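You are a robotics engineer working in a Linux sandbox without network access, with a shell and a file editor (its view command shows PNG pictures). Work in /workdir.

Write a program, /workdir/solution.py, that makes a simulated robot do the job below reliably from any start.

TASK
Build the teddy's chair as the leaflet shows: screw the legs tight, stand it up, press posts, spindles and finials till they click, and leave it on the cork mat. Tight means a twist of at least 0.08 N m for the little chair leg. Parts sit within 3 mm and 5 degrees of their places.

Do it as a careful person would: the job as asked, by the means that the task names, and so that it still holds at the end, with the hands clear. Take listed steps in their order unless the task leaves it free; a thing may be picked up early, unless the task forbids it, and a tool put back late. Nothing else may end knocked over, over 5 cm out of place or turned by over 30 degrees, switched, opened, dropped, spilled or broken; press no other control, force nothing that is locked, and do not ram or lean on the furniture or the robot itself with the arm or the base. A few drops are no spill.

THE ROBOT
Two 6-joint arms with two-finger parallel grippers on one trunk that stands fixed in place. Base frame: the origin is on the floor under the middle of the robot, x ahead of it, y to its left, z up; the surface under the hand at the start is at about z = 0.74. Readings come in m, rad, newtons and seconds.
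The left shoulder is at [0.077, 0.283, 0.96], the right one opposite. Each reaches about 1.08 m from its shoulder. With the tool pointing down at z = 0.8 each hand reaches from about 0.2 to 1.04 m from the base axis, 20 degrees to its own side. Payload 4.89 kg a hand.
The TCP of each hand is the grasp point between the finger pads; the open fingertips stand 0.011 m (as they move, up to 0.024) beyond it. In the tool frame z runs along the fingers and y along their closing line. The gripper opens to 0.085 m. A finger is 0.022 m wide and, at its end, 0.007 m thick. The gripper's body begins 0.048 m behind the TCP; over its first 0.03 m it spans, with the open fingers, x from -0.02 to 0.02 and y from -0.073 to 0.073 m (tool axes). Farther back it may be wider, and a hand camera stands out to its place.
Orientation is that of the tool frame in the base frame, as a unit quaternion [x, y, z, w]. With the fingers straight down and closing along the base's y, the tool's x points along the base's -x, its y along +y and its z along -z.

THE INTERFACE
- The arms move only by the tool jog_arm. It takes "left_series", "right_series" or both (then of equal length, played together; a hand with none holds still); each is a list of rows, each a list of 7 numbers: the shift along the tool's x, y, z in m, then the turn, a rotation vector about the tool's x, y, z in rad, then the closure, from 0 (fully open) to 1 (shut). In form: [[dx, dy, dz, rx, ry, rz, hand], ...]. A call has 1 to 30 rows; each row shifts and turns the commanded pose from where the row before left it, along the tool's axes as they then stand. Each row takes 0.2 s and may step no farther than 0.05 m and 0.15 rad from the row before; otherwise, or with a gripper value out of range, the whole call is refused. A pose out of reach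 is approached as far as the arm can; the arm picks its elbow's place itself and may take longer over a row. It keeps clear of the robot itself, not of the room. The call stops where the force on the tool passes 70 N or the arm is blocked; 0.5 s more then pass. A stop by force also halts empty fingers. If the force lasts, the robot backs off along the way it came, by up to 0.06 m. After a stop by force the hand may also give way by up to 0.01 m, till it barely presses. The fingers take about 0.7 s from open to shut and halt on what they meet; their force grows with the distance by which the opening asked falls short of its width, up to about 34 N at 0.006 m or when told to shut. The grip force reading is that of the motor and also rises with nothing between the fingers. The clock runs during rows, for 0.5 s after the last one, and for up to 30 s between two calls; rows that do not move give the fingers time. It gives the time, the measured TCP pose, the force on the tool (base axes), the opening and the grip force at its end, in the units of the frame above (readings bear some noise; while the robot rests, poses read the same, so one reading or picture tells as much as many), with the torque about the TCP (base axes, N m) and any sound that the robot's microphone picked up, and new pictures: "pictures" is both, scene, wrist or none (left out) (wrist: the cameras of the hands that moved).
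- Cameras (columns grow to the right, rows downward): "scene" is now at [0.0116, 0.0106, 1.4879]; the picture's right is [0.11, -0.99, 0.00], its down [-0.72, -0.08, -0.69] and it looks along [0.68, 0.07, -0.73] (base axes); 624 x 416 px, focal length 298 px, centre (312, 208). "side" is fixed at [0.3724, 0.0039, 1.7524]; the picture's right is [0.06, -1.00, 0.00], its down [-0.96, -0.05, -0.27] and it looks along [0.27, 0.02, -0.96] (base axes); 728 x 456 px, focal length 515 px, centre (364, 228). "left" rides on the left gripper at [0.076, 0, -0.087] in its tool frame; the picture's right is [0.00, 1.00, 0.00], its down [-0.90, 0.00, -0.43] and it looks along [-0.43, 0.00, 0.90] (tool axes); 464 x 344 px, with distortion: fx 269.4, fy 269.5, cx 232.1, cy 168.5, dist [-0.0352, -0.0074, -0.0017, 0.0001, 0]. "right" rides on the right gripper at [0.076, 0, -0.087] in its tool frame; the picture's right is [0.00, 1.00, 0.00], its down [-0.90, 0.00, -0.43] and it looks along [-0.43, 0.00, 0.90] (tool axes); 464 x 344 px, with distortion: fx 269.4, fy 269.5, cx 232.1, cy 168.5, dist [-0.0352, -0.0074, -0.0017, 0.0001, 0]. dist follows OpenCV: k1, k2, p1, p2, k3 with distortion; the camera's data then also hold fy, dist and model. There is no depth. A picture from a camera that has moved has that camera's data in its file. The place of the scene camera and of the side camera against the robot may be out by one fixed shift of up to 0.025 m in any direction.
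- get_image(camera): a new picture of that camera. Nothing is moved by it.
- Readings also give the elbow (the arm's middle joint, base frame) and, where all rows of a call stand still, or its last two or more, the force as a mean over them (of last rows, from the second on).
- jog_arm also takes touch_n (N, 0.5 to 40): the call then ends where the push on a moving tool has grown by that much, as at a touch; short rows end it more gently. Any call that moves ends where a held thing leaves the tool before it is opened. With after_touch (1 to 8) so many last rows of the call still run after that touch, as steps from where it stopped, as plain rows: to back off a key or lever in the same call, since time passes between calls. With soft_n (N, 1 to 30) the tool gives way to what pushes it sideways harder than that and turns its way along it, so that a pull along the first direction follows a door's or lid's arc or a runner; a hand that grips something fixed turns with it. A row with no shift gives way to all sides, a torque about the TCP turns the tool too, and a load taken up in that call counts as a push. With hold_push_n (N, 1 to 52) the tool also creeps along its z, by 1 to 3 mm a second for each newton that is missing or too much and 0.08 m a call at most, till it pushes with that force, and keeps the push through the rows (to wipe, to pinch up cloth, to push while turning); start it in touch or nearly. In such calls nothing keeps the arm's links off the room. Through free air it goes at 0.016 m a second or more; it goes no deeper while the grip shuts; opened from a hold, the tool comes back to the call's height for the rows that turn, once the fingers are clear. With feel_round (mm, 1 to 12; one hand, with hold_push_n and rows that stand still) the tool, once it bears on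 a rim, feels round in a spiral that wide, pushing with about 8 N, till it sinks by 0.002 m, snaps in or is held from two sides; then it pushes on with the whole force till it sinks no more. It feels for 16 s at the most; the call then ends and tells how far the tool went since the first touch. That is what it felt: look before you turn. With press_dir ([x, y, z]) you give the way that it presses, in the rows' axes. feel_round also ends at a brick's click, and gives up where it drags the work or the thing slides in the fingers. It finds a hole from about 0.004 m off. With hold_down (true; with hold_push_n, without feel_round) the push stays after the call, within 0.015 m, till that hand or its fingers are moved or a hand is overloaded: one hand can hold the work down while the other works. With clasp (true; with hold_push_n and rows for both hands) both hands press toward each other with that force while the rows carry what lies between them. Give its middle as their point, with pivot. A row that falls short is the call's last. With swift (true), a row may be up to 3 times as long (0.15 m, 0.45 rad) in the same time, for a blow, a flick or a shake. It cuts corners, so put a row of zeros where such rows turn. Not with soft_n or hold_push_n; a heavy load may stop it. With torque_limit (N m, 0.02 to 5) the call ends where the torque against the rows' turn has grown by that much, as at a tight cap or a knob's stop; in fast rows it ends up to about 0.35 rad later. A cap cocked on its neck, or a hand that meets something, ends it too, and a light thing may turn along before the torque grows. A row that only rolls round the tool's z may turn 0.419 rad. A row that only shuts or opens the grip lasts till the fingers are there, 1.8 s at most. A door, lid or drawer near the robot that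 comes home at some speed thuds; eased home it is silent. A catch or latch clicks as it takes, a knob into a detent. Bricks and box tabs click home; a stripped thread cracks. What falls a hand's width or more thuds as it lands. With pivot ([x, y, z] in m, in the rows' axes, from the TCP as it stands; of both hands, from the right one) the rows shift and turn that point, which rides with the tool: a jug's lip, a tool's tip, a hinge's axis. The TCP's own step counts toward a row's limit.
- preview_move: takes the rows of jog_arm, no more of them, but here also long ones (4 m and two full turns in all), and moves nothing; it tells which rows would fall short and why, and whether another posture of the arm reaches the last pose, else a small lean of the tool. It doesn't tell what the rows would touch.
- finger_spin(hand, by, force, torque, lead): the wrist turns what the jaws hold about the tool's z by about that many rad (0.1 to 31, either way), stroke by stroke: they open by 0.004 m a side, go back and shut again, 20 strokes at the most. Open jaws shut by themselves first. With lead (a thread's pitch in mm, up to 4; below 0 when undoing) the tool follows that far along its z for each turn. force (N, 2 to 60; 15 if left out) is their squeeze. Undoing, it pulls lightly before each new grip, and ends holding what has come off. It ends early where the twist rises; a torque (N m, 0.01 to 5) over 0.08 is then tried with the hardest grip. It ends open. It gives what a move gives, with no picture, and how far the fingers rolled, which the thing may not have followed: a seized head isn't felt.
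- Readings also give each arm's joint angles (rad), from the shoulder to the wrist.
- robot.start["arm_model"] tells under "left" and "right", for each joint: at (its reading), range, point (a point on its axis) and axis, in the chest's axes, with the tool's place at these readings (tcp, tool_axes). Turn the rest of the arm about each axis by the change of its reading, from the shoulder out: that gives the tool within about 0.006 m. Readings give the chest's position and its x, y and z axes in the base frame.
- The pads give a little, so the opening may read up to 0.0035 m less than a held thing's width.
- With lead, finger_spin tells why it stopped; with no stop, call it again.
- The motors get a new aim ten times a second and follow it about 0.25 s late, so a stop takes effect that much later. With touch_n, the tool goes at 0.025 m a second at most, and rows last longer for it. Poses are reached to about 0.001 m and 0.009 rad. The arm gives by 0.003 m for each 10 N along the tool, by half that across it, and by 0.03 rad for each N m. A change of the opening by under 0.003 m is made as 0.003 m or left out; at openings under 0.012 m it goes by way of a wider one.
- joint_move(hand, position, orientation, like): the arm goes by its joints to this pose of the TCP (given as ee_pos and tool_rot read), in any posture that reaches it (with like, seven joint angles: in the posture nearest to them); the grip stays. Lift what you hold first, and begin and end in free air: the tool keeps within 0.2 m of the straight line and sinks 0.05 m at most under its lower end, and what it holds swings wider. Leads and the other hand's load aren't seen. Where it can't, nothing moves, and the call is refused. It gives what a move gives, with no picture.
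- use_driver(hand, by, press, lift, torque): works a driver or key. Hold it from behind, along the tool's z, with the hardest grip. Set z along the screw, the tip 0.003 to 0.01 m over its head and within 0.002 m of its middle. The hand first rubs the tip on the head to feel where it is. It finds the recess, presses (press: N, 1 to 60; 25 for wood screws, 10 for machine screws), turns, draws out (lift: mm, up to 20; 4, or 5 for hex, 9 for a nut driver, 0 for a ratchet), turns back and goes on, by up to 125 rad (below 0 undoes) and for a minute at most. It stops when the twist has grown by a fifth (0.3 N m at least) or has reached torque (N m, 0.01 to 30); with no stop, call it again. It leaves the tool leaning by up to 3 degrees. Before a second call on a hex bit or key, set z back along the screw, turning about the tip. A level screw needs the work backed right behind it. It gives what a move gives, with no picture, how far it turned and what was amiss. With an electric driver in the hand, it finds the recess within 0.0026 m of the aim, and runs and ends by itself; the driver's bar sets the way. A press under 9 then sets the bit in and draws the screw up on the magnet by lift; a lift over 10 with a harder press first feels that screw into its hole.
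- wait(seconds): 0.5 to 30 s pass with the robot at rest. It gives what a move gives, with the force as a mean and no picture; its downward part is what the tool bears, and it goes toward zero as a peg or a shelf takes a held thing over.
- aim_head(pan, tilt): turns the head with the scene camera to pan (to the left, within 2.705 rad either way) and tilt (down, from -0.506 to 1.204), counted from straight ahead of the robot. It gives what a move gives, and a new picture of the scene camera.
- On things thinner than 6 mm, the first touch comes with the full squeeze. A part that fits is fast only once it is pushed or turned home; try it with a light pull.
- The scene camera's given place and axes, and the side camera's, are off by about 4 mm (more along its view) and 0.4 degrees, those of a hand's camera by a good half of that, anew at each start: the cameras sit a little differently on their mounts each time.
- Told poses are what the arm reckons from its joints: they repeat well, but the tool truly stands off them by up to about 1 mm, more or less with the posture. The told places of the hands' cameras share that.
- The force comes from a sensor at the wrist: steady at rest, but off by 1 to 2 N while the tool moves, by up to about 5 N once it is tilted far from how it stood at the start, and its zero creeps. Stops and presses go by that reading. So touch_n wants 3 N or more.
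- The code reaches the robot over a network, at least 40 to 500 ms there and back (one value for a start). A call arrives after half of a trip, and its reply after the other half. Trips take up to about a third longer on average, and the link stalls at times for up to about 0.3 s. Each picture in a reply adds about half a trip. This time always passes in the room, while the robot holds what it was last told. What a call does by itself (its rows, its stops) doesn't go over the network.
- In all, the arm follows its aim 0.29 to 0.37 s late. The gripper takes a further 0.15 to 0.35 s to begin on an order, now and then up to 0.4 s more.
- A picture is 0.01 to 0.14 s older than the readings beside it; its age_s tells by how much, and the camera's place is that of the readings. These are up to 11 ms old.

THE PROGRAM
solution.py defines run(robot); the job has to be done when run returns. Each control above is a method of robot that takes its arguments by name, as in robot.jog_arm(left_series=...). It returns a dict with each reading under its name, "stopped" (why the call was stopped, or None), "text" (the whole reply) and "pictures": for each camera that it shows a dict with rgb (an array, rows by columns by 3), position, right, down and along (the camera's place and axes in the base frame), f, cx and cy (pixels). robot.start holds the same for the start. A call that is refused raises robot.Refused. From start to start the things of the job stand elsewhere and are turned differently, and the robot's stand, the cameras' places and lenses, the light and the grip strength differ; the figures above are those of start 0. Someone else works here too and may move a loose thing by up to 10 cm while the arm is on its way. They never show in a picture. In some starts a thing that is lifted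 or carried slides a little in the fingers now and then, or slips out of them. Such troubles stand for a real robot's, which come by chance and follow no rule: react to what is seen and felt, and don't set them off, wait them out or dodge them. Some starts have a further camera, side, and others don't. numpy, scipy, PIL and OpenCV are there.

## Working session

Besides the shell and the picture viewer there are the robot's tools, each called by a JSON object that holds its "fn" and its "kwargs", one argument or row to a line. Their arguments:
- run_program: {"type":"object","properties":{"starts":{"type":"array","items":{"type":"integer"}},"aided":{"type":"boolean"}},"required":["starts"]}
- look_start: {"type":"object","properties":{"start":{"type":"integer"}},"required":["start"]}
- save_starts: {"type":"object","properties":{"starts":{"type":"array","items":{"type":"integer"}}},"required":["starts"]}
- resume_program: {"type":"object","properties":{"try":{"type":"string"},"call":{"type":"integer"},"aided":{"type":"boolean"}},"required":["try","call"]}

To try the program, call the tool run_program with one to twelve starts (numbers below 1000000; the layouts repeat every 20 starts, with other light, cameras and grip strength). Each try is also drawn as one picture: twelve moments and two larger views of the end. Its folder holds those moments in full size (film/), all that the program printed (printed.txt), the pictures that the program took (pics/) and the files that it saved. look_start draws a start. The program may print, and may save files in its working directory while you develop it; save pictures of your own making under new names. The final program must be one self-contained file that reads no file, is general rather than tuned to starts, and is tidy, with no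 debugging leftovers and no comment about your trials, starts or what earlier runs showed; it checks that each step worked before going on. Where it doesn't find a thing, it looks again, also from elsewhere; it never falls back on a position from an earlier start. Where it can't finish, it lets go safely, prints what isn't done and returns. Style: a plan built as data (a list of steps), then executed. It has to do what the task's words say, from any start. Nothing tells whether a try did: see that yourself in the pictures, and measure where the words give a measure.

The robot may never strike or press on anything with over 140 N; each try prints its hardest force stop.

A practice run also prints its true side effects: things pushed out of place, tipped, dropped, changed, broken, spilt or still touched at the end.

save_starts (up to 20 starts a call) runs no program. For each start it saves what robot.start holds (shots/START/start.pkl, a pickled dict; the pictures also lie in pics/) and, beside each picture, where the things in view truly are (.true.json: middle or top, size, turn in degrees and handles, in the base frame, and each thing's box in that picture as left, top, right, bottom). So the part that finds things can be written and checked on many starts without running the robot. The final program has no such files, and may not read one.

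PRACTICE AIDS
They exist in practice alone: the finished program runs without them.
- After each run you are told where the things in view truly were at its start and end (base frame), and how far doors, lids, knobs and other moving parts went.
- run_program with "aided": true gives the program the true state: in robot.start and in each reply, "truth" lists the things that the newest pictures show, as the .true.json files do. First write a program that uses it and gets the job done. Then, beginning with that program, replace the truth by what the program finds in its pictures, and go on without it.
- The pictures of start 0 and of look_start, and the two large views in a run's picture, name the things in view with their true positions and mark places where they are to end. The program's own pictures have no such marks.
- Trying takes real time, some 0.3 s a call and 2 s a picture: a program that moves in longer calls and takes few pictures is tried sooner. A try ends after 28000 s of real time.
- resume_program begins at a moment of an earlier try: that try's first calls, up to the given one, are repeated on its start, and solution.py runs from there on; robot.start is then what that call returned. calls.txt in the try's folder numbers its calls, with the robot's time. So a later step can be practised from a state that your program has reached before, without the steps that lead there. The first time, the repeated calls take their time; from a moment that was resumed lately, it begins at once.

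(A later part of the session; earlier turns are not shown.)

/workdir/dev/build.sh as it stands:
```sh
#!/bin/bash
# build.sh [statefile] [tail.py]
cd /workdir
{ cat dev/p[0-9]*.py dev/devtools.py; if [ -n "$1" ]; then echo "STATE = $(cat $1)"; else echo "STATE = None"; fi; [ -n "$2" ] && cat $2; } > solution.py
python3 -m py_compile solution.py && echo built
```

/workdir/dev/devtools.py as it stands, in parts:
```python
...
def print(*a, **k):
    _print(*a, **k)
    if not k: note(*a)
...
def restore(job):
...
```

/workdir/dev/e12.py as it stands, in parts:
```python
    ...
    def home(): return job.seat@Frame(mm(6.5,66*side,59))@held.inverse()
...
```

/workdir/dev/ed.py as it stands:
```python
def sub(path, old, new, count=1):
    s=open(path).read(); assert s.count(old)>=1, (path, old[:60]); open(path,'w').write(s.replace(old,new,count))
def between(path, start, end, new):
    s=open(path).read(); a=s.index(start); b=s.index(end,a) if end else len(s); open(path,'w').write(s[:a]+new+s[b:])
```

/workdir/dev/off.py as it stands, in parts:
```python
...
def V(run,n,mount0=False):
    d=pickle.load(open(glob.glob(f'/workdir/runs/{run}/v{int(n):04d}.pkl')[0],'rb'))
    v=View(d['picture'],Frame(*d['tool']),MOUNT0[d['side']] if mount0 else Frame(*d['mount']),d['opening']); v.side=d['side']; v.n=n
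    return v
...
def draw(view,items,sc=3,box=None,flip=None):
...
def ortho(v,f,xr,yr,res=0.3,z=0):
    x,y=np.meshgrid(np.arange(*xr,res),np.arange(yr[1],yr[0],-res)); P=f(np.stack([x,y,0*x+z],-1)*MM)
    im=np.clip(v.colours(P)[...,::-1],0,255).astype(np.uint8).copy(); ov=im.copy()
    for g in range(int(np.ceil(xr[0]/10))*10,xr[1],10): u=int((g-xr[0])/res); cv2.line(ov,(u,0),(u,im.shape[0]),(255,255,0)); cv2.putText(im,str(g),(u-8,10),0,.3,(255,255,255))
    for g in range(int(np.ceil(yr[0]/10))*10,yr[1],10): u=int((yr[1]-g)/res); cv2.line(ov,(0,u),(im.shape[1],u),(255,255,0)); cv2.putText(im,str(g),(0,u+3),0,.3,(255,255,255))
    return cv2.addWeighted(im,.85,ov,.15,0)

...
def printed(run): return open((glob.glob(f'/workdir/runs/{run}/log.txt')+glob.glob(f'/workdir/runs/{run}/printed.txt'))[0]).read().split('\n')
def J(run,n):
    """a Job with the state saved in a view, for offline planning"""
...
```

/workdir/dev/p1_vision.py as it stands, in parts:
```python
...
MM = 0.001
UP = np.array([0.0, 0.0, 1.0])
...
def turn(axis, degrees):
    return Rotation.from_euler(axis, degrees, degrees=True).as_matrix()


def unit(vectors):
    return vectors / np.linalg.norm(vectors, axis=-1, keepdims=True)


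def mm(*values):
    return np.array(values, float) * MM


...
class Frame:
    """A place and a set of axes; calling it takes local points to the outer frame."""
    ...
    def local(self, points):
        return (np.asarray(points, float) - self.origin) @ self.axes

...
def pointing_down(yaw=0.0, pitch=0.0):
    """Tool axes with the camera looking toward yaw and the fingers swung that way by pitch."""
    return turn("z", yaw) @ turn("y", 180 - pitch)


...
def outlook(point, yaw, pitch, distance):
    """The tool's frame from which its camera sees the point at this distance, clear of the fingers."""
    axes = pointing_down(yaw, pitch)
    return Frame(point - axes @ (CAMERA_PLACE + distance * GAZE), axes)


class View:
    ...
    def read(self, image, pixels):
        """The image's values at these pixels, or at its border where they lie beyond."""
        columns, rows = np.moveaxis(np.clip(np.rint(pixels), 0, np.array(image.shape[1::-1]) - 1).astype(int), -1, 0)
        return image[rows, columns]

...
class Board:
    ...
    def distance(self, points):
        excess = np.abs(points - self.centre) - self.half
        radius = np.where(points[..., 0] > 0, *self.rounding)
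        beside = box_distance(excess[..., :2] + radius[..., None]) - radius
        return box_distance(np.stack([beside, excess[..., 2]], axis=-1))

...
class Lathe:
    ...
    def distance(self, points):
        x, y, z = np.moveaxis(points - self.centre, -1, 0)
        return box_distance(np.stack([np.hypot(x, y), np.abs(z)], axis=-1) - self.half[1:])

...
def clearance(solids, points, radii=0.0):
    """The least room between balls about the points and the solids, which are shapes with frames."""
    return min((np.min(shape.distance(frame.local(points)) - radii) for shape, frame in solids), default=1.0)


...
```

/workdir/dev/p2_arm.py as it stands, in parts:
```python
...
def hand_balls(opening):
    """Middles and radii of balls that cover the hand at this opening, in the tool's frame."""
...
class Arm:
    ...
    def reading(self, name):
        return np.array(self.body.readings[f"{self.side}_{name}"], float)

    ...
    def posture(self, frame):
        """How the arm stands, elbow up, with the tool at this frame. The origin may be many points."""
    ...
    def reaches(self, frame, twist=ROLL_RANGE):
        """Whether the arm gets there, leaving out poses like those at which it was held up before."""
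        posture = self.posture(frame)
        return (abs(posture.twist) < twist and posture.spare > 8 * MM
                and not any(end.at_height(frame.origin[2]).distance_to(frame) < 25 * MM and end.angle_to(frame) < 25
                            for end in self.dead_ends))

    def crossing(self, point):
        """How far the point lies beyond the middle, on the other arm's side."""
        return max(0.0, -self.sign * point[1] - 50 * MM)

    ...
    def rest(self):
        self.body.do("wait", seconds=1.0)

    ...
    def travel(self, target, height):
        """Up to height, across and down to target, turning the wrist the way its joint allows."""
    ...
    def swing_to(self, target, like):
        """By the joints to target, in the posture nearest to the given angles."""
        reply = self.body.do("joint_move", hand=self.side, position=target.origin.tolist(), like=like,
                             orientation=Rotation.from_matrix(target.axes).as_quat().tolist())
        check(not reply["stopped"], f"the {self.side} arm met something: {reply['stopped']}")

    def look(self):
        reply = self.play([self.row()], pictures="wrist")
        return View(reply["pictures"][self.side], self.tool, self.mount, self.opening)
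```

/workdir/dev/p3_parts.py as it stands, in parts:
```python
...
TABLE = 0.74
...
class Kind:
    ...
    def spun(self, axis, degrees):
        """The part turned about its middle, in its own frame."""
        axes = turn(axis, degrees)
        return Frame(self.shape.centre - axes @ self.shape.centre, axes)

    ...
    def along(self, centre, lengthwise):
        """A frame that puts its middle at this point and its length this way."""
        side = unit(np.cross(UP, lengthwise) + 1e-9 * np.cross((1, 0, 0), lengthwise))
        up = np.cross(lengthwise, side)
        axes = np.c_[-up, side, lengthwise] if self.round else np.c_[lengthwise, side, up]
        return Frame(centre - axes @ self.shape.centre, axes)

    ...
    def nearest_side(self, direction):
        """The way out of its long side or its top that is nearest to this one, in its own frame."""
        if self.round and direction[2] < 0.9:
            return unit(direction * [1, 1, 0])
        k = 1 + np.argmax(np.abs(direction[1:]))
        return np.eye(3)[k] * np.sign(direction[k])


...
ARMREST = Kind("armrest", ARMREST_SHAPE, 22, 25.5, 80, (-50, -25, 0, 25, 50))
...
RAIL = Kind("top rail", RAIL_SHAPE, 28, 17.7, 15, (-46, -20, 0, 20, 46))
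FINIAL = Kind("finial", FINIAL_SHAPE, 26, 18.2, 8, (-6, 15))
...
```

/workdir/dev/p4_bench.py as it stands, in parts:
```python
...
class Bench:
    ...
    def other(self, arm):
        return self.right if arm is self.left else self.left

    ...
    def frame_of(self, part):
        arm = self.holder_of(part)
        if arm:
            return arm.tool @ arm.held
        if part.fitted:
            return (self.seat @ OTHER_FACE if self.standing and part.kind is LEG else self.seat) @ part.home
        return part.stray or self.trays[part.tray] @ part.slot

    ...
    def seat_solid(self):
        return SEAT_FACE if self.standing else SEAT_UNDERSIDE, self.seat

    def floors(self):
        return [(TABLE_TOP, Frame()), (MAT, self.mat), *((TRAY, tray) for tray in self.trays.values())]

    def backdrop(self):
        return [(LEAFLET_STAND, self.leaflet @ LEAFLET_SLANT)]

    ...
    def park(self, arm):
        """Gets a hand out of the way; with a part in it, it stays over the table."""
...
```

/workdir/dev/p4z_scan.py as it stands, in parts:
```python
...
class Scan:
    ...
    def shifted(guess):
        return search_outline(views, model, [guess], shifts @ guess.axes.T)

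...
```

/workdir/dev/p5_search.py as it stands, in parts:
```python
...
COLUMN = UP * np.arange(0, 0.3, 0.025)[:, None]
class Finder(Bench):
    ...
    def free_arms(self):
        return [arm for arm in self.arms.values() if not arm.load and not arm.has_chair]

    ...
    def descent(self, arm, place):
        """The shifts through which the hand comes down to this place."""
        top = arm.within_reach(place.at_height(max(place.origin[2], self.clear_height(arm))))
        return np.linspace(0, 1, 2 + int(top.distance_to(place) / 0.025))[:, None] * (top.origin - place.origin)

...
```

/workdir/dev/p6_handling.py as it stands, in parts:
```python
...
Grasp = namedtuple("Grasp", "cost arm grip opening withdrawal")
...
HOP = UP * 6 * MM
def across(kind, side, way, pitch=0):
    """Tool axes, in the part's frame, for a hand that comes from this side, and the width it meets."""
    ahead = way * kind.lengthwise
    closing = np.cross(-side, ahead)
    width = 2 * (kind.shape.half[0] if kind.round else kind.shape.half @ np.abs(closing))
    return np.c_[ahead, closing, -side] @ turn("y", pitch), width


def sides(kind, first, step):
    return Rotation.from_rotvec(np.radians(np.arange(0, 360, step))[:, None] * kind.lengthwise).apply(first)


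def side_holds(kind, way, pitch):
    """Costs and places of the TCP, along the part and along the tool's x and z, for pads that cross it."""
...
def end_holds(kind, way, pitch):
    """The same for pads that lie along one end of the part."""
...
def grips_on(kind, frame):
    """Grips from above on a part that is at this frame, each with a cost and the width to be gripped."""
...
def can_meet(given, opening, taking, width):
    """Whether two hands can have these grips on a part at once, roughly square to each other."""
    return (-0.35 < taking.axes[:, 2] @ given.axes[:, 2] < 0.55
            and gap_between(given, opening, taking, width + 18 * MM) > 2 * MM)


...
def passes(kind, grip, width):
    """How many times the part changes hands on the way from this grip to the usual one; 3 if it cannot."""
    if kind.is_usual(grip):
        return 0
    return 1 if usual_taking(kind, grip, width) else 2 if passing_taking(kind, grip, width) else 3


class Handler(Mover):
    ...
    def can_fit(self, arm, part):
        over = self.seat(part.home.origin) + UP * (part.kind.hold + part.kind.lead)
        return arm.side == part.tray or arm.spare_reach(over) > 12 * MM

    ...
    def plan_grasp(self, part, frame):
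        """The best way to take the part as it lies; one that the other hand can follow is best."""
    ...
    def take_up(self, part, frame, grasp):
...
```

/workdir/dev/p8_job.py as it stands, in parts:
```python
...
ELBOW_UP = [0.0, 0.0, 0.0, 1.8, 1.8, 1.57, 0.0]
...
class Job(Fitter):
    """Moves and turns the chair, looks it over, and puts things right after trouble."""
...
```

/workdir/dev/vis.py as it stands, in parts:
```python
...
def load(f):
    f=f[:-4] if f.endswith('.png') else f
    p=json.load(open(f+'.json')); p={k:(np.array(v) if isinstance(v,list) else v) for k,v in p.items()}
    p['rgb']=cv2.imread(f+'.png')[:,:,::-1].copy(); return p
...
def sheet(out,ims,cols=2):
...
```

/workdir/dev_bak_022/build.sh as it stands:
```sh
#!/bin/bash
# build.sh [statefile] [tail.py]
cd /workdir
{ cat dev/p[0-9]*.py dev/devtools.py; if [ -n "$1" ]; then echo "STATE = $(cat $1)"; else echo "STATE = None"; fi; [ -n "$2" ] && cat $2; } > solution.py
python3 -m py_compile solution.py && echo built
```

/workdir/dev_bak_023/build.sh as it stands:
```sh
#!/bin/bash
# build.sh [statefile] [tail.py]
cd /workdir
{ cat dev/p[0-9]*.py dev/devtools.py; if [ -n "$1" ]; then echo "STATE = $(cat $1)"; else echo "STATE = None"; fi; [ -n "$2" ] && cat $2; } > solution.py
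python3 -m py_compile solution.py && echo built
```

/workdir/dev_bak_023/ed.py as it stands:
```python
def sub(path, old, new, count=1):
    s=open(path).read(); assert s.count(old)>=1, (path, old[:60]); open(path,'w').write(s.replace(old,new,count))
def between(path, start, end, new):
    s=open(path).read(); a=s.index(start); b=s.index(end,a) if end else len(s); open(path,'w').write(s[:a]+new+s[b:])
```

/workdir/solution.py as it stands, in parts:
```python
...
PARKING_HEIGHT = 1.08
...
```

View /workdir/tmp/a.png

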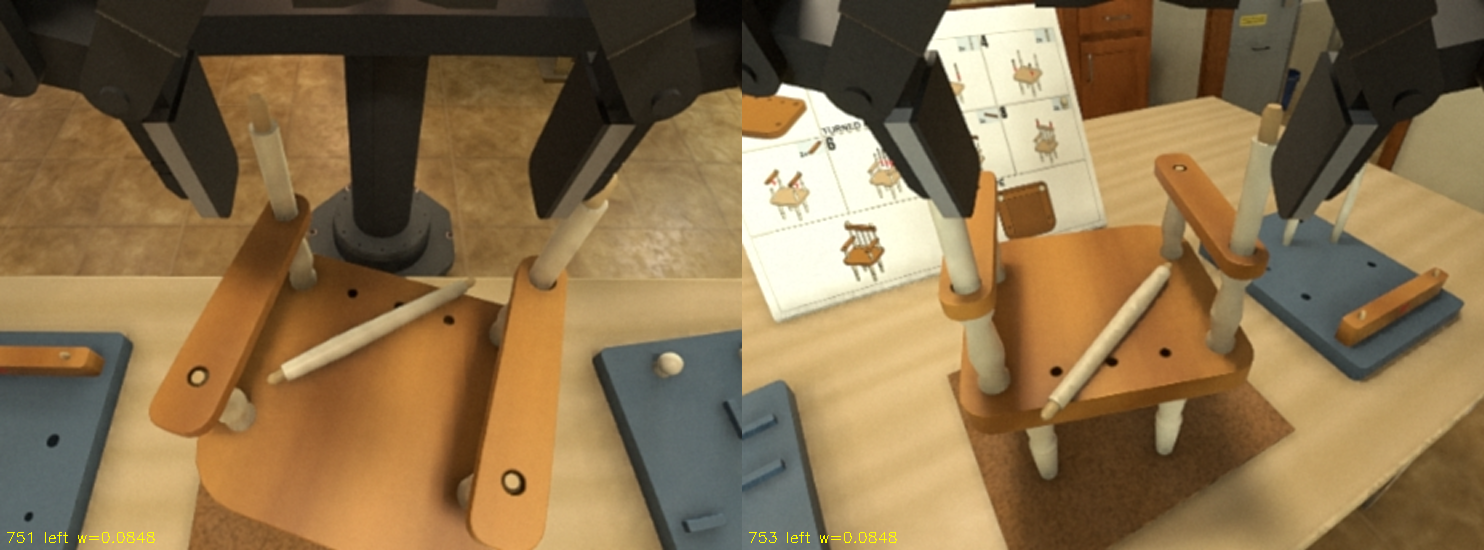

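```bash
cd /workdir; cat > tmp/cov.py <<'EOF'
exec(open('/workdir/dev/off.py').read())
def log(*a): L.append(a)
L=[]
_idx={}
def state_for(rn,k):
    """the job as it stood when part k was about to be picked"""
    if rn not in _idx:
        _idx[rn]={}
        for f in sorted(glob.glob(f'/workdir/runs/{rn}/v*.pkl')):
            d=pickle.load(open(f,'rb')); st=d['state']
            nf=sum(p['fitted'] for p in st['parts'])
            if st['job']['standing']==(nf>=4) and st['job']['seat'] and not st['left']['has_chair'] and not st['right']['has_chair']: _idx[rn][nf]=int(f[-8:-4])
    if k not in _idx[rn]: return None
    j=J(rn,_idx[rn][k])
    for a in j.arms.values(): a.load=None; a.dead_ends=[]
    for p in j.parts: p.stray=None; p.lost=False
    return j
def rest_pose(j,k,rng,where):
    part=j.parts[k]; kind=part.kind
    solids=[j.seat_solid(),*j.solids([part]),*j.floors(),*j.backdrop()]
    r=kind.shape.half[0] if kind.round else kind.shape.half[2] if kind is ARMREST else 9*MM
    if kind.round: r=(r+kind.girth)/2
    for _ in range(500):
        a=rng.uniform(0,2*np.pi); d=np.array([np.cos(a),np.sin(a),0])
        if where=='seat': c=j.seat(mm(rng.uniform(-65,65),rng.uniform(-70,70),0))
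        else:
            s=rng.uniform(0,1.1); c=(1-s)*j.frame_of(part).origin+s*j.seat(part.home.origin)+rng.normal(0,0.07,3)
            c[2]=TABLE
            for sh,f in j.floors()[1:]:
                if sh.distance(f.local([c[0],c[1],f.origin[2]-MM]))<0: c[2]=f.origin[2]
        c=c+UP*(r+0.3*MM)
        up=kind is FINIAL and rng.random()<0.5
        def frame(c):
            if up: return Frame(c-UP*r)
            f=kind.along(c,d)
            return f@kind.spun('x',90) if kind is RAIL else f
        def ok(c):
            line=c+np.outer(np.linspace(-1,1,25)*(kind.length/2-r),UP if up else d)+(UP*(kind.length/2-r) if up else 0)
            return clearance(solids,line)>=r and c[0]>0.5
        if not ok(c): continue
        if kind.round and rng.random()<0.5:
            side=np.cross(UP,d)
            for n in range(40 if where=='seat' else 80):
                if not ok(c+side*2*MM): break
                c2=c+side*2*MM
                if clearance(solids,c2-UP*r)>1*MM and clearance(solids,c2-UP*r)<9*MM: c2=c2-UP*(clearance(solids,c2-UP*r)-0.3*MM)*0
                c=c2
            if where=='seat' and j.seat_solid()[0].distance(j.seat.local(c-UP*(r+2*MM)))>-MM: continue
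            if clearance(solids,c)>r+6*MM: continue
        return frame(c)
def cases(n,seed,wheres,ks):
    rng=np.random.default_rng(seed); runs=['023_start%d'%s for s in (21,22,23,25,27,28,32)]
    while n:
        rn=rng.choice(runs); k=int(rng.choice(ks)); where=rng.choice(wheres)
        j=state_for(rn,k)
        if j is None: continue
        f=rest_pose(j,k,rng,where)
        if f is None: continue
        n-=1
        yield rn,k,where,j,f
if __name__=='__main__':
    n,seed=int(sys.argv[1]),int(sys.argv[2]); wheres=sys.argv[3].split(','); ks=eval(sys.argv[4])
    for i,(rn,k,where,j,f) in enumerate(cases(n,seed,wheres,ks)):
        part=j.parts[k]; kind=part.kind; t0=time.time(); part.stray=f
        g=j.plan_grasp(part,f)
        c=j.seat.local(f(kind.shape.centre))/MM; d=(f.axes@kind.lengthwise)@j.seat.axes
        print(i,rn[-2:],k,kind.name,where,'seat-local',c.round(),d.round(2),'world',(f(kind.shape.centre)/MM).round()[:2],f'{time.time()-t0:.0f}s',
              f'OK cost {g.cost:.1f} lean {180-(f@g.grip).tilt:.0f} wd {np.linalg.norm(g.withdrawal)/MM:.0f}' if g else 'NONE',flush=True)
EOF
(python3 tmp/cov.py 40 1 seat "[4,5,6,7,10,11,12,14,15,8,9,13]" > tmp/cova.txt 2>&1 &); timeout 560 python3 tmp/cov.py 60 2 table "list(range(16))" > tmp/covb.txt 2>&1; cat tmp/cova.txt | sed 's/  */ /g'; grep -c OK tmp/covb.txt; grep -v OK tmp/covb.txt | sed 's/  */ /g'
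```

```text
0 25 12 spindle seat seat-local [ 5. -24. 6.] [-0.36 0.93 0. ] world [741. 31.] 3s NONE
1 21 7 short post seat seat-local [-63. 65. 8.] [0.98 0.19 0. ] world [ 708. -199.] 9s OK cost 5.4 lean 12 wd 0
2 25 7 short post seat seat-local [-29. -2. 8.] [-0.36 0.93 0. ] world [765. -1.] 5s OK cost 7.7 lean 15 wd 0
3 28 13 top rail seat seat-local [ 5. -31. 9.] [-0.48 0.88 0. ] world [749. -44.] 1s NONE
4 28 5 back post seat seat-local [ 2. -54. 8.] [-0.89 -0.45 0. ] world [764. -28.] 6s OK cost 8.7 lean 0 wd 0
5 25 8 armrest seat seat-local [44. 1. 5.] [ 0.41 -0.91 0. ] world [695. 21.] 1s OK cost 13.3 lean 0 wd 0
6 27 12 spindle seat seat-local [-46. 45. 6.] [-0.34 0.94 0. ] world [780. -75.] 7s OK cost 12.7 lean 15 wd 120
7 28 8 armrest seat seat-local [ -4. -32. 5.] [-0.99 0.12 0. ] world [755. -50.] 1s OK cost 14.7 lean 15 wd 0
8 32 4 back post seat seat-local [18. 43. 8.] [-0.15 -0.99 0. ] world [626. -12.] 17s OK cost 4.8 lean 0 wd 0
9 32 5 back post seat seat-local [ 51. -11. 8.] [ 1. -0.05 0. ] world [595. 43.] 20s OK cost 5.6 lean 0 wd 0
10 32 4 back post seat seat-local [54. 46. 8.] [0.4 0.91 0. ] world [589. -13.] 30s OK cost 5.6 lean 0 wd 0
11 21 14 finial seat seat-local [ 42. -37. 9.] [ 0.44 -0.9 0. ] world [664. -58.] 2s NONE
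12 28 8 armrest seat seat-local [-16. -26. 5.] [ 0.11 -0.99 0. ] world [762. -62.] 0s OK cost 3.2 lean 0 wd 0
13 21 15 finial seat seat-local [ 40. -67. 13.] [0. 0. 1.] world [680. -33.] 4s NONE
14 27 5 back post seat seat-local [-16. 32. 8.] [0.39 0.92 0. ] world [753. -54.] 15s OK cost 5.6 lean 0 wd 0
15 22 11 spindle seat seat-local [-28. -42. 6.] [-0.81 -0.59 0. ] world [ 723. -105.] 4s NONE
16 32 7 short post seat seat-local [-18. -59. 8.] [-0.15 0.99 0. ] world [669. 87.] 5s OK cost 9.0 lean 19 wd 0
17 21 11 spindle seat seat-local [-6. 12. 6.] [0.05 1. 0. ] world [ 683. -125.] 4s NONE
18 27 15 finial seat seat-local [35. 50. 13.] [0. 0. 1.] world [702. -53.] 4s NONE
19 23 7 short post seat seat-local [-24. 11. 8.] [ 0.31 -0.95 0. ] world [684. 13.] 7s OK cost 5.9 lean 0 wd 0
20 32 8 armrest seat seat-local [34. 14. 5.] [-0.32 0.95 0. ] world [613. 19.] 1s OK cost 4.7 lean 0 wd 0
21 23 13 top rail seat seat-local [ 0. -59. 9.] [0.4 0.92 0. ] world [656. 78.] 1s OK cost 13.4 lean 30 wd 120
22 21 11 spindle seat seat-local [-27. 49. 6.] [ 0.99 -0.14 0. ] world [ 684. -167.] 5s OK cost 11.2 lean 15 wd 120
23 32 15 finial seat seat-local [ 41. -56. 9.] [-0.31 -0.95 0. ] world [612. 90.] 1s NONE
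24 32 13 top rail seat seat-local [ 0. -68. 9.] [ 0.78 -0.62 0. ] world [653. 98.] 1s NONE
25 22 11 spindle seat seat-local [ 5. -29. 6.] [-0.89 -0.46 0. ] world [689. -96.] 4s NONE
26 28 6 short post seat seat-local [-63. -28. 8.] [-1. -0.06 0. ] world [799. -89.] 7s OK cost 5.9 lean 0 wd 0
27 23 7 short post seat seat-local [14. 43. 8.] [-0.51 0.86 0. ] world [649. -23.] 3s OK cost 9.4 lean 15 wd 0
28 23 10 spindle seat seat-local [-48. -39. 6.] [ 0.97 -0.23 0. ] world [705. 63.] 9s OK cost 6.0 lean 0 wd 40
29 21 10 spindle seat seat-local [14. 51. 6.] [-0.68 0.74 0. ] world [ 648. -150.] 5s OK cost 18.8 lean 50 wd 120
30 21 14 finial seat seat-local [ 37. -35. 13.] [0. 0. 1.] world [667. -63.] 3s NONE
31 23 12 spindle seat seat-local [-16. 14. 6.] [-0.06 1. 0. ] world [677. 8.] 4s NONE
32 32 6 short post seat seat-local [ 9. -48. 8.] [0.39 0.92 0. ] world [641. 78.] 4s OK cost 6.8 lean 15 wd 0
33 28 5 back post seat seat-local [ 21. -51. 8.] [-0.07 -1. 0. ] world [748. -19.] 13s OK cost 5.6 lean 0 wd 0
34 27 12 spindle seat seat-local [-33. 46. 6.] [ 0.85 -0.52 0. ] world [767. -72.] 5s OK cost 10.8 lean 15 wd 120
35 27 7 short post seat seat-local [-52. 34. 8.] [ 0.54 -0.84 0. ] world [789. -69.] 5s OK cost 5.9 lean 0 wd 0
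36 21 14 finial seat seat-local [ 42. -35. 13.] [0. 0. 1.] world [663. -60.] 3s NONE
37 21 4 back post seat seat-local [ 30. -55. 8.] [-0.54 -0.84 0. ] world [681. -49.] 16s OK cost 5.6 lean 0 wd 0
38 32 9 armrest seat seat-local [-62. 46. 5.] [ 0.47 -0.88 0. ] world [707. -20.] 3s OK cost 11.6 lean 15 wd 0
39 28 4 back post seat seat-local [-15. -23. 8.] [-0.1 -0.99 0. ] world [759. -63.] 9s OK cost 5.3 lean 0 wd 0
50
6 32 14 finial table seat-local [ 35. 67. -130.] [0. 0. 1.] world [609. -33.] 3s NONE
11 27 0 leg table seat-local [189. 302. -12.] [ 0.02 -1. 0. ] world [1039. 214.] 1s NONE
14 27 6 short post table seat-local [ -63. 328. -119.] [ 0.21 -0.98 0. ] world [ 702. -350.] 1s NONE
18 25 12 spindle table seat-local [ -1. 51. -137.] [ 0.89 -0.46 0. ] world [720. -41.] 4s NONE
24 27 4 back post table seat-local [ -10. 26. -135.] [ 1. -0.05 0. ] world [750. -48.] 3s NONE
31 23 10 spindle table seat-local [ -83. 95. -137.] [-0.11 0.99 0. ] world [751. -67.] 4s NONE
32 22 10 spindle table seat-local [ 27. -58. -137.] [ 0.34 -0.94 0. ] world [689. -59.] 4s NONE
33 32 15 finial table seat-local [ 50. -15. -130.] [0. 0. 1.] world [600. 50.] 3s NONE
35 23 12 spindle table seat-local [ 28. 7. -137.] [-0.82 -0.57 0. ] world [632. 11.] 4s NONE
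46 22 4 back post table seat-local [ -69. -26. -135.] [ 0.25 -0.97 0. ] world [ 751. -143.] 4s NONE
```

```bash
cd /workdir; cat > tmp/e4.py <<'EOF'
exec(open('dev/ed.py').read())
H='dev/p6_handling.py'
between(H,"def grips_on(kind, frame):","def can_meet(",'''def grips_on(kind, frame):
    """Grips on a part that is at this frame, each with a cost and the width to be gripped."""
    top = kind.nearest_side(frame.axes[2] * [1, 1, not kind.round] + 1e-9)
    for side, way, pitch in itertools.product(sides(kind, top, 12 if kind.round else 90), (1, -1), range(-90, 91, 15)):
        axes, width = across(kind, side, way, pitch)
        lean = 180 - Frame(axes=frame.axes @ axes).tilt
        if lean < 78 and abs(frame.axes[2] @ axes[:, 1]) < 0.75 and (way > 0 or abs(pitch) < 90):
            holds = [*side_holds(kind, way, pitch)] if abs(pitch) < 80 else []
            holds += end_holds(kind, way, pitch) if abs(pitch) > 50 else []
            for cost, along, x, z in holds:
                origin = kind.shape.centre + along * kind.lengthwise + axes @ [x, 0, z]
                cost += lean / 25 + max(0, lean - 48) / 3 + min(abs(pitch), 90 - abs(pitch)) / 45
                yield cost, Frame(origin, axes), width


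''')
between(H,"    def plan_grasp(self, part, frame):","    def take_up(",'''    def plan_grasp(self, part, frame):
        """The best way to take the part as it lies; one that the other hand can follow is best."""
        kind, line = part.kind, frame(part.kind.line())
        centre, lengthwise = line.mean(axis=0), frame.axes @ kind.lengthwise
        floors, obstacles = self.floors(), self.obstacles(centre, [part]) + self.backdrop()
        if centre[2] > self.seat.origin[2]:
            floors.append(obstacles.pop(0))

        @lru_cache
        def withdrawals(direction):
            paths = [np.linspace(0, 1, 9)[:, None] * (distance * np.array(direction) + HOP)
                     for distance in mm(0, 40, -40, 80, -80, 120, -120)]
            return [path for path in paths
                    if clearance(obstacles + floors, line + np.r_[path[1:], path[-1] + COLUMN][:, None]) > 2 * MM]

        best = None
        for cost, grip, width in sorted(grips_on(kind, frame), key=lambda option: option[0]):
            if best and cost > best.cost:
                break
            tool, opening = frame @ grip, width + 12 * MM
            level = unit(np.cross(tool.axes[:, 1], UP))
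            direction = lengthwise if kind is not FINIAL and abs(lengthwise[2]) < 0.9 else level
            for arm in self.free_arms():
                if not arm.reaches(tool) or arm.room(floors, tool, opening) < 0 or arm.room(obstacles, tool, opening) < 0:
                    continue
                for path in withdrawals(tuple(direction.round(3))):
                    shift = path[-1] - HOP
                    path = np.r_[path, path[-1] + self.descent(arm, tool.shifted(path[-1]))]
                    room = arm.room(obstacles, tool, opening, path)
                    if room > 0 and arm.reaches(tool.shifted(shift)) and arm.room(floors, tool, opening, path) >= 0:
                        count = passes(kind, grip, width)
                        total = (cost + max(0, 12 * MM - room) / (3 * MM) + np.linalg.norm(shift) / 0.03
                                 + arm.crossing(tool.origin) / 0.04 + 3 * count
                                 + 9 * (not self.can_fit(self.other(arm) if count == 1 else arm, part)))
                        if not best or total < best.cost:
                            best = Grasp(total, arm, grip, opening, shift)
                        break
        if best: log("grasp", round(best.cost, 1), best.arm.side, best.grip.origin / MM, best.grip.axes[:, 2], best.withdrawal / MM, best.arm.posture(frame @ best.grip)[:2])
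        return best

''')
EOF
python3 tmp/e4.py
(python3 tmp/cov.py 30 1 seat "[10,11,12,14,15,13]" > tmp/cova.txt 2>&1 &); timeout 500 python3 tmp/cov.py 30 3 seat "[10,11,12,14,15,13]" > tmp/covb.txt 2>&1; cat tmp/cova.txt tmp/covb.txt | sed 's/  */ /g'
```

```text
0 25 14 finial seat seat-local [ 43. -11. 9.] [ 0.99 -0.15 0. ] world [701. 33.] 2s NONE
1 32 15 finial seat seat-local [-25. 50. 13.] [0. 0. 1.] world [670. -20.] 6s NONE
2 32 10 spindle seat seat-local [-39. -33. 6.] [ 0.86 -0.52 0. ] world [688. 61.] 6s OK cost 9.7 lean 12 wd 40
3 21 11 spindle seat seat-local [-27. -42. 6.] [-0.32 0.95 0. ] world [727. -86.] 17s OK cost 18.5 lean 50 wd 120
4 23 13 top rail seat seat-local [-50. 17. 9.] [1. 0.07 0. ] world [708. 3.] 2s OK cost 4.7 lean 0 wd 0
5 25 15 finial seat seat-local [-57. 20. 9.] [1. 0.08 0. ] world [786. -29.] 1s OK cost 8.6 lean 19 wd 0
6 28 11 spindle seat seat-local [1. 2. 6.] [-0.94 0.34 0. ] world [732. -72.] 8s OK cost 21.7 lean 60 wd 40
7 21 10 spindle seat seat-local [24. 40. 6.] [-0.79 0.61 0. ] world [ 644. -136.] 8s NONE
8 25 15 finial seat seat-local [-54. 50. 9.] [-0.04 -1. 0. ] world [774. -56.] 2s NONE
9 23 12 spindle seat seat-local [-64. 20. 6.] [ 0.06 -1. 0. ] world [726. 6.] 7s OK cost 9.1 lean 0 wd 0
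10 23 13 top rail seat seat-local [-62. 24. 9.] [0.86 0.51 0. ] world [720. -4.] 2s OK cost 10.9 lean 15 wd 40
11 25 13 top rail seat seat-local [-57. 46. 9.] [-0.76 0.65 0. ] world [776. -55.] 1s OK cost 5.6 lean 15 wd 0
12 25 10 spindle seat seat-local [-17. 41. 6.] [ 0.91 -0.42 0. ] world [738. -38.] 7s NONE
13 25 12 spindle seat seat-local [-18. -43. 6.] [-0.93 -0.38 0. ] world [769. 41.] 6s NONE
14 23 14 finial seat seat-local [29. 22. 13.] [0. 0. 1.] world [629. -3.] 7s NONE
15 23 14 finial seat seat-local [-21. 6. 13.] [0. 0. 1.] world [679. 14.] 7s NONE
16 21 11 spindle seat seat-local [-11. -76. 6.] [-0.54 0.84 0. ] world [728. -50.] 21s OK cost 9.3 lean 39 wd 80
17 21 12 spindle seat seat-local [-6. 12. 6.] [0.05 1. 0. ] world [ 683. -124.] 7s NONE
18 27 15 finial seat seat-local [35. 50. 13.] [0. 0. 1.] world [702. -53.] 7s NONE
19 23 11 spindle seat seat-local [13. 58. 6.] [0.03 1. 0. ] world [653. -38.] 25s OK cost 12.6 lean 0 wd 120
20 23 14 finial seat seat-local [ -2. -40. 13.] [0. 0. 1.] world [658. 60.] 6s NONE
21 22 15 finial seat seat-local [35. 4. 13.] [0. 0. 1.] world [ 646. -184.] 6s NONE
22 25 12 spindle seat seat-local [16. 27. 6.] [-0.98 -0.19 0. ] world [713. -13.] 6s NONE
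23 25 11 spindle seat seat-local [ 34. -20. 6.] [-0.96 -0.27 0. ] world [713. 37.] 5s OK cost 8.9 lean 19 wd 0
24 27 12 spindle seat seat-local [ -7. -41. 6.] [-0.31 0.95 0. ] world [771. 18.] 10s OK cost 18.9 lean 50 wd 120
25 23 10 spindle seat seat-local [ 65. -33. 6.] [ 0.25 -0.97 0. ] world [592. 48.] 14s OK cost 13.1 lean 15 wd 40
26 22 14 finial seat seat-local [-14. -68. 9.] [-0.84 0.53 0. ] world [729. -77.] 2s NONE
27 21 12 spindle seat seat-local [ 8. -16. 6.] [ 0.31 -0.95 0. ] world [683. -93.] 7s NONE
28 25 14 finial seat seat-local [30. 14. 13.] [0. 0. 1.] world [705. 5.] 6s NONE
29 28 11 spindle seat seat-local [60. 6. 6.] [-0.43 -0.9 0. ] world [683. -40.] 7s OK cost 12.9 lean 50 wd 40
0 28 10 spindle seat seat-local [64. 28. 6.] [ 0.54 -0.84 0. ] world [666. -55.] 17s OK cost 12.3 lean 48 wd 80
1 23 12 spindle seat seat-local [-40. 52. 6.] [ 0.98 -0.22 0. ] world [704. -28.] 9s OK cost 11.0 lean 39 wd 120
2 25 12 spindle seat seat-local [-9. 12. 6.] [0.9 0.44 0. ] world [742. -8.] 6s NONE
3 28 13 top rail seat seat-local [-4. 38. 9.] [0.37 0.93 0. ] world [ 714. -104.] 1s NONE
4 25 10 spindle seat seat-local [-16. -57. 6.] [-0.08 1. 0. ] world [772. 55.] 19s OK cost 9.6 lean 15 wd 120
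5 25 13 top rail seat seat-local [ 17. -28. 9.] [ 0.08 -1. 0. ] world [732. 40.] 2s NONE
6 25 15 finial seat seat-local [ 42. -10. 9.] [0.09 1. 0. ] world [702. 31.] 2s NONE
7 23 10 spindle seat seat-local [-45. -21. 6.] [-0.51 0.86 0. ] world [702. 45.] 8s NONE
8 22 15 finial seat seat-local [ 15. -42. 13.] [0. 0. 1.] world [ 690. -159.] 6s NONE
9 22 15 finial seat seat-local [44. 28. 13.] [0. 0. 1.] world [ 625. -198.] 6s NONE
10 21 10 spindle seat seat-local [ 29. -33. 6.] [-0.89 0.45 0. ] world [673. -68.] 9s OK cost 21.7 lean 66 wd 0
11 28 14 finial seat seat-local [-58. 25. 13.] [0. 0. 1.] world [ 764. -127.] 5s NONE
12 21 15 finial seat seat-local [-77. 9. 13.] [0. 0. 1.] world [ 748. -155.] 11s OK cost 13.4 lean 30 wd 40
13 27 10 spindle seat seat-local [ 5. 38. 6.] [0.98 0.21 0. ] world [734. -53.] 6s NONE
14 27 10 spindle seat seat-local [-44. 44. 6.] [0.87 0.49 0. ] world [778. -74.] 5s OK cost 9.8 lean 36 wd 80
15 32 12 spindle seat seat-local [-30. -51. 6.] [-0.88 0.48 0. ] world [682. 79.] 7s OK cost 13.5 lean 0 wd 80
16 25 12 spindle seat seat-local [ 6. 59. 6.] [-0.59 -0.81 0. ] world [711. -46.] 23s OK cost 13.7 lean 50 wd 120
17 28 15 finial seat seat-local [-69. -74. 13.] [0. 0. 1.] world [834. -55.] 6s OK cost 15.8 lean 30 wd 80
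18 25 14 finial seat seat-local [44. 39. 13.] [0. 0. 1.] world [684. -14.] 6s NONE
19 32 12 spindle seat seat-local [-54. -46. 6.] [0.2 0.98 0. ] world [705. 73.] 12s OK cost 9.9 lean 15 wd 120
20 25 12 spindle seat seat-local [-33. -51. 6.] [-1. 0.08 0. ] world [786. 44.] 5s OK cost 19.7 lean 28 wd 120
21 23 12 spindle seat seat-local [40. 53. 6.] [-0.24 -0.97 0. ] world [625. -35.] 14s OK cost 10.1 lean 19 wd 120
22 28 12 spindle seat seat-local [43. 53. 6.] [-0.01 -1. 0. ] world [667. -88.] 16s OK cost 9.6 lean 15 wd 120
23 32 14 finial seat seat-local [38. 60. 9.] [-0.39 -0.92 0. ] world [606. -26.] 2s NONE
24 22 10 spindle seat seat-local [ 45. -37. 6.] [0.99 0.12 0. ] world [661. -65.] 14s OK cost 8.7 lean 15 wd 0
25 28 12 spindle seat seat-local [-12. -64. 6.] [-0.77 0.64 0. ] world [783. -28.] 14s OK cost 17.6 lean 55 wd 120
26 21 13 top rail seat seat-local [21. 53. 9.] [0.65 0.76 0. ] world [ 640. -148.] 2s NONE
27 28 15 finial seat seat-local [ 8. 23. 13.] [0. 0. 1.] world [714. -85.] 6s NONE
28 22 14 finial seat seat-local [ -3. -66. 9.] [-0.77 0.64 0. ] world [718. -71.] 2s NONE
29 21 14 finial seat seat-local [ 61. -17. 13.] [0. 0. 1.] world [638. -67.] 6s NONE
```

```bash
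cd /workdir; cat > tmp/h1.py <<'EOF'
exec(open('/workdir/dev/off.py').read())
import re
# hand-over views: the looking hand sees the other one
out=[]
for rn in ('023_start21','023_start23','023_start25','023_start27','023_start28','023_start32'):
    for l in printed(rn):
        if ' examined ' in l: out.append((rn,int(re.match(r'#(\d+)',l).group(1))))
print(out)
ims=[]
for rn,n in out[:12:2]:
    v=V(rn,n); ims.append(draw(v,[],1.3))
sheet('tmp/a.png',ims,3)
EOF
python3 tmp/h1.py
```

```text
[('023_start21', 204), ('023_start21', 396), ('023_start23', 238), ('023_start23', 421), ('023_start23', 522), ('023_start25', 148), ('023_start25', 161), ('023_start25', 564), ('023_start27', 112), ('023_start27', 126), ('023_start27', 247), ('023_start27', 353), ('023_start27', 1824), ('023_start27', 1838), ('023_start28', 212), ('023_start28', 430), ('023_start28', 449), ('023_start28', 886), ('023_start28', 904), ('023_start28', 933), ('023_start32', 425)]
```

View /workdir/tmp/a.png

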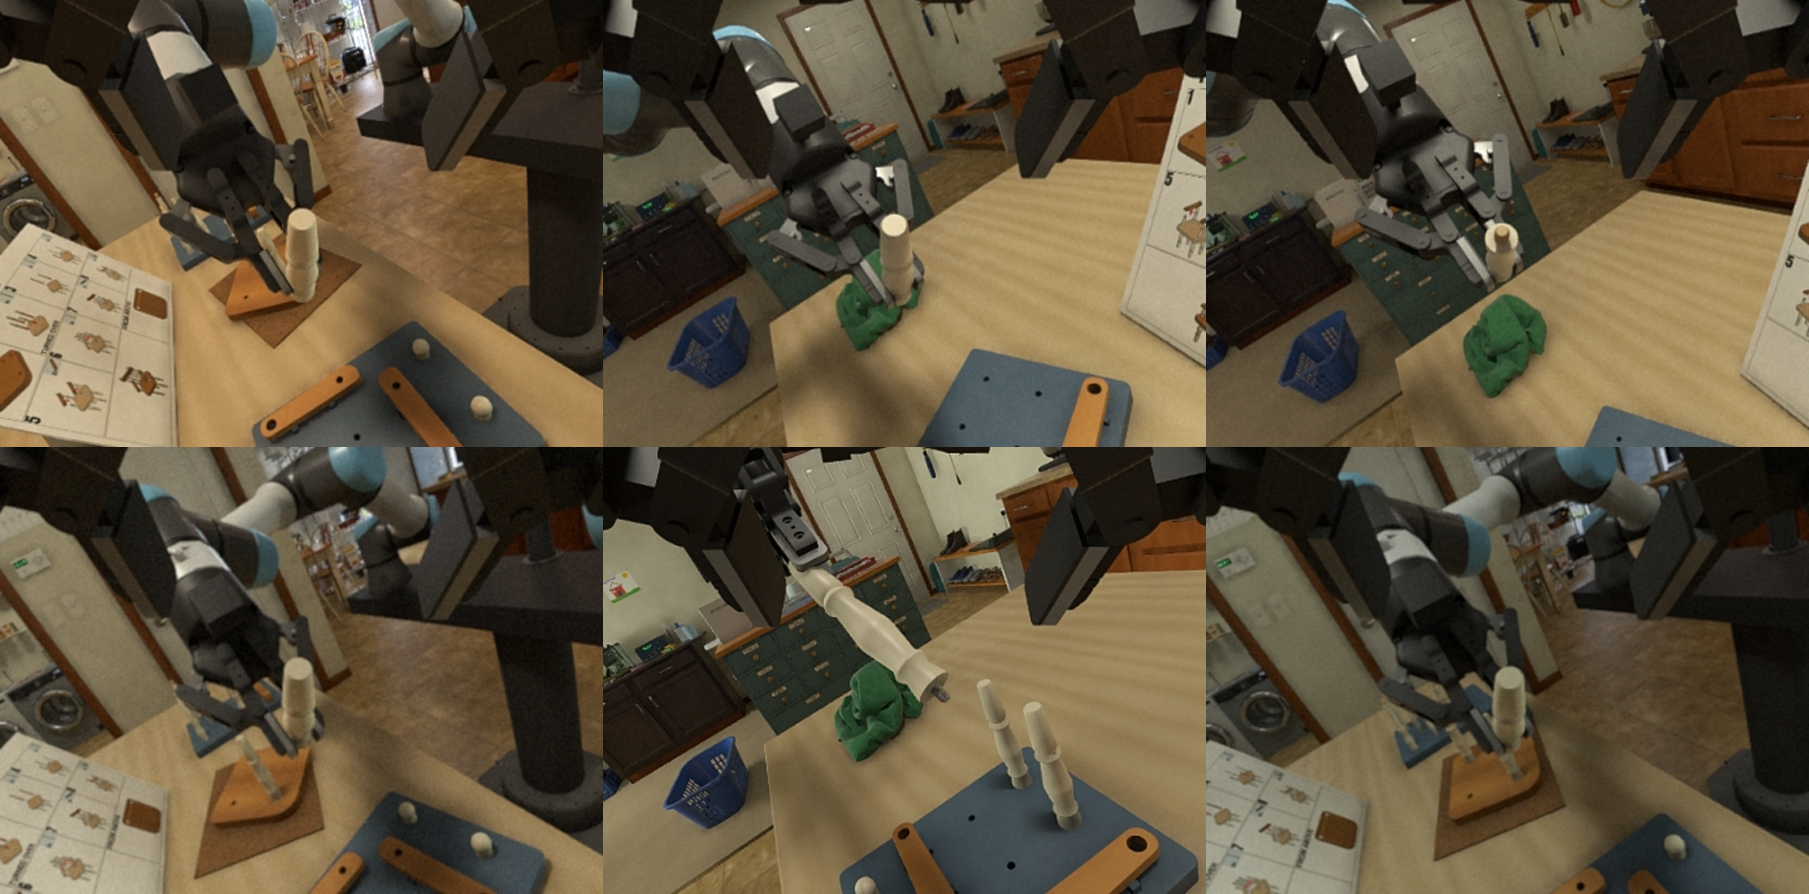

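```bash
cd /workdir; cat > tmp/exp2.py <<'EOF'
def run(robot):
    job = Job(robot); restore(job)
    L, R = job.left, job.right
    job.park(L); job.park(R)
    hand = Frame([0.6, 0.12, 1.05], pointing_down(90, -45))
    L.travel(hand, 0.0)
    mid = hand(mm(0, 0, -25))
    R.travel(outlook(mid, 90, 64.5, 0.27), 0.0)
    for o in (85, 40, 24, 0):
        L.grip(o * MM); L.rest()
        R.look()
        log("HAND", o, L.opening, L.tool.origin.tolist(), L.tool.axes.tolist())
    L.grip(24 * MM)
    hand = Frame([0.6, 0.12, 1.05], pointing_down(90, -45) @ turn("z", -90))
    L.travel(hand, 0.0); R.look()
    log("HAND", 24, L.opening, L.tool.origin.tolist(), L.tool.axes.tolist())
    job.park(R); job.park(L)
    for arm in (L, R):
        for yaw, pitch in ((0, 75), (-45, 75), (-90, 75), (-135, 75), (180, 75), (0, -75), (45, -75), (90, -75), (135, -75), (90, 75), (150, 70), (180, -70)):
            f = Frame([0.68, 0.0, 1.15], pointing_down(arm.sign * yaw, pitch))
            p = arm.posture(f)
            if not arm.reaches(f):
                log("skip", arm.side, yaw, pitch, p[:2]); continue
            try:
                arm.travel(f, 0.0)
                log("got", arm.side, yaw, pitch, p[:2], np.degrees(arm.roll), arm.reading("joint angles"))
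                arm.travel(Frame([0.6, arm.sign * 0.2, 1.15], pointing_down()), 0.0)
                log("   back", arm.reading("joint angles"))
            except Trouble as t:
                log("FAILED", arm.side, yaw, pitch, p[:2], t, arm.reading("joint angles"))
                try: arm.travel(Frame([0.6, arm.sign * 0.2, 1.15], pointing_down()), 0.0)
                except Trouble as t:
                    log("   stuck", t); arm.swing_to(Frame([0.5, arm.sign * 0.5, PARKING_HEIGHT], pointing_down()), ELBOW_UP)
        job.park(arm)
EOF
bash dev/build.sh "" tmp/exp2.py
```

```text
built
```

{"fn": "run_program", "kwargs": {
  "starts": [0]
}}

```text
start 0: the program crashed; ended at 42 s after 24 calls; force stops 0; side effects: none; picture: runs/025_start0/film.png
truly, at the start (base frame, m): cork mat top [0.718, 0.102, 0.744], turned -110.0 degrees; little chair seat middle [0.718, 0.102, 0.753], turned 70.0 degrees; armrest middle [0.729, 0.32, 0.773], turned -90.0 degrees; armrest middle [0.64, 0.408, 0.773], turned 0.0 degrees; top rail middle [0.58, -0.255, 0.777], turned -90.0 degrees; little chair leg middle [0.769, 0.443, 0.818], turned -90.0 degrees; little chair leg middle [0.769, 0.378, 0.818], turned -90.0 degrees; little chair leg middle [0.704, 0.443, 0.818], turned -90.0 degrees; little chair leg middle [0.704, 0.378, 0.818], turned -90.0 degrees; back post middle [0.76, -0.195, 0.824], turned -90.0 degrees; back post middle [0.76, -0.315, 0.824], turned -90.0 degrees; short arm post middle [0.645, -0.195, 0.789], turned -90.0 degrees; short arm post middle [0.645, -0.315, 0.789], turned -90.0 degrees; back spindle middle [0.703, -0.195, 0.821], turned -90.0 degrees; back spindle middle [0.73, -0.255, 0.821], turned -90.0 degrees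; back spindle middle [0.703, -0.315, 0.821], turned -90.0 degrees
truly, at the end (base frame, m): cork mat top [0.718, 0.102, 0.744], turned -110.0 degrees; little chair seat middle [0.718, 0.102, 0.753], turned 70.0 degrees; armrest middle [0.729, 0.32, 0.773], turned -90.0 degrees; armrest middle [0.64, 0.408, 0.773], turned 0.0 degrees; top rail middle [0.58, -0.255, 0.777], turned -90.0 degrees; little chair leg middle [0.769, 0.443, 0.818], turned -90.0 degrees; little chair leg middle [0.769, 0.378, 0.818], turned -90.0 degrees; little chair leg middle [0.704, 0.443, 0.818], turned -90.0 degrees; little chair leg middle [0.704, 0.378, 0.818], turned -90.0 degrees; back post middle [0.76, -0.195, 0.824], turned -90.0 degrees; back post middle [0.76, -0.315, 0.824], turned -90.0 degrees; short arm post middle [0.645, -0.195, 0.789], turned -90.0 degrees; short arm post middle [0.645, -0.315, 0.789], turned -90.0 degrees; back spindle middle [0.703, -0.195, 0.821], turned -90.0 degrees; back spindle middle [0.73, -0.255, 0.821], turned -90.0 degrees; back spindle middle [0.703, -0.315, 0.821], turned -90.0 degrees
Traceback (most recent call last):
  File "solution.py", line 2536, in run
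    L.travel(hand, 0.0); R.look()
    ~~~~~~~~^^^^^^^^^^^
  File "solution.py", line 719, in travel
    self.move(*[b for a, b in zip([tool] + stops, stops)
    ~~~~~~~~~^^^^^^^^^^^^^^^^^^^^^^^^^^^^^^^^^^^^^^^^^^^
  File "solution.py", line 2473, in _dropping
    if DEV.get("carrying") is not self or k not in DEV.get("drops", {}): return _move(self, *stops, **kw)
                                                                                ~~~~~^^^^^^^^^^^^^^^^^^^^
  File "solution.py", line 690, in move
    raise Trouble(f"the {self.side} arm does not get to {start.origin.round(3)}: {stop or 'out of reach'}")
<run_path>.Trouble: the left arm does not get to [0.6  0.12 1.05]: out of reach
```

```bash
cd /workdir; cat > tmp/h2.py <<'EOF'
exec(open('/workdir/dev/off.py').read())
import re,ast
ims=[]
for l in printed('025_start0'):
    if ' HAND ' in l:
        n=int(re.match(r'#(\d+)',l).group(1)); rest=l.split(' HAND ')[1]
        o,w,rest=rest.split(' ',2); a,b=rest.split('] [[',1)
        f=Frame(ast.literal_eval(a+']'),ast.literal_eval('[['+b))
        v=V('025_start0',n,True)
        plane=Frame(f.origin,np.c_[f.axes[:,1],f.axes[:,2],f.axes[:,0]])
        im=ortho(v,plane,(-90,90),(-130,40),0.25,z=-8)
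        im=np.clip(255*(im/255.)**0.6,0,255).astype(np.uint8)
        P,r=hand_balls(float(w))
        for p,q in zip(P,r):
            if q<0.01 and abs(p[0])<0.004: cv2.circle(im,(int((p[1]/MM+90)/0.25),int((40-p[2]/MM)/0.25)),int(q/MM/0.25),(0,0,255),1)
        ims.append(im)
sheet('tmp/a.png',ims,2)
EOF
python3 tmp/h2.py
```

```text
(no output)
```

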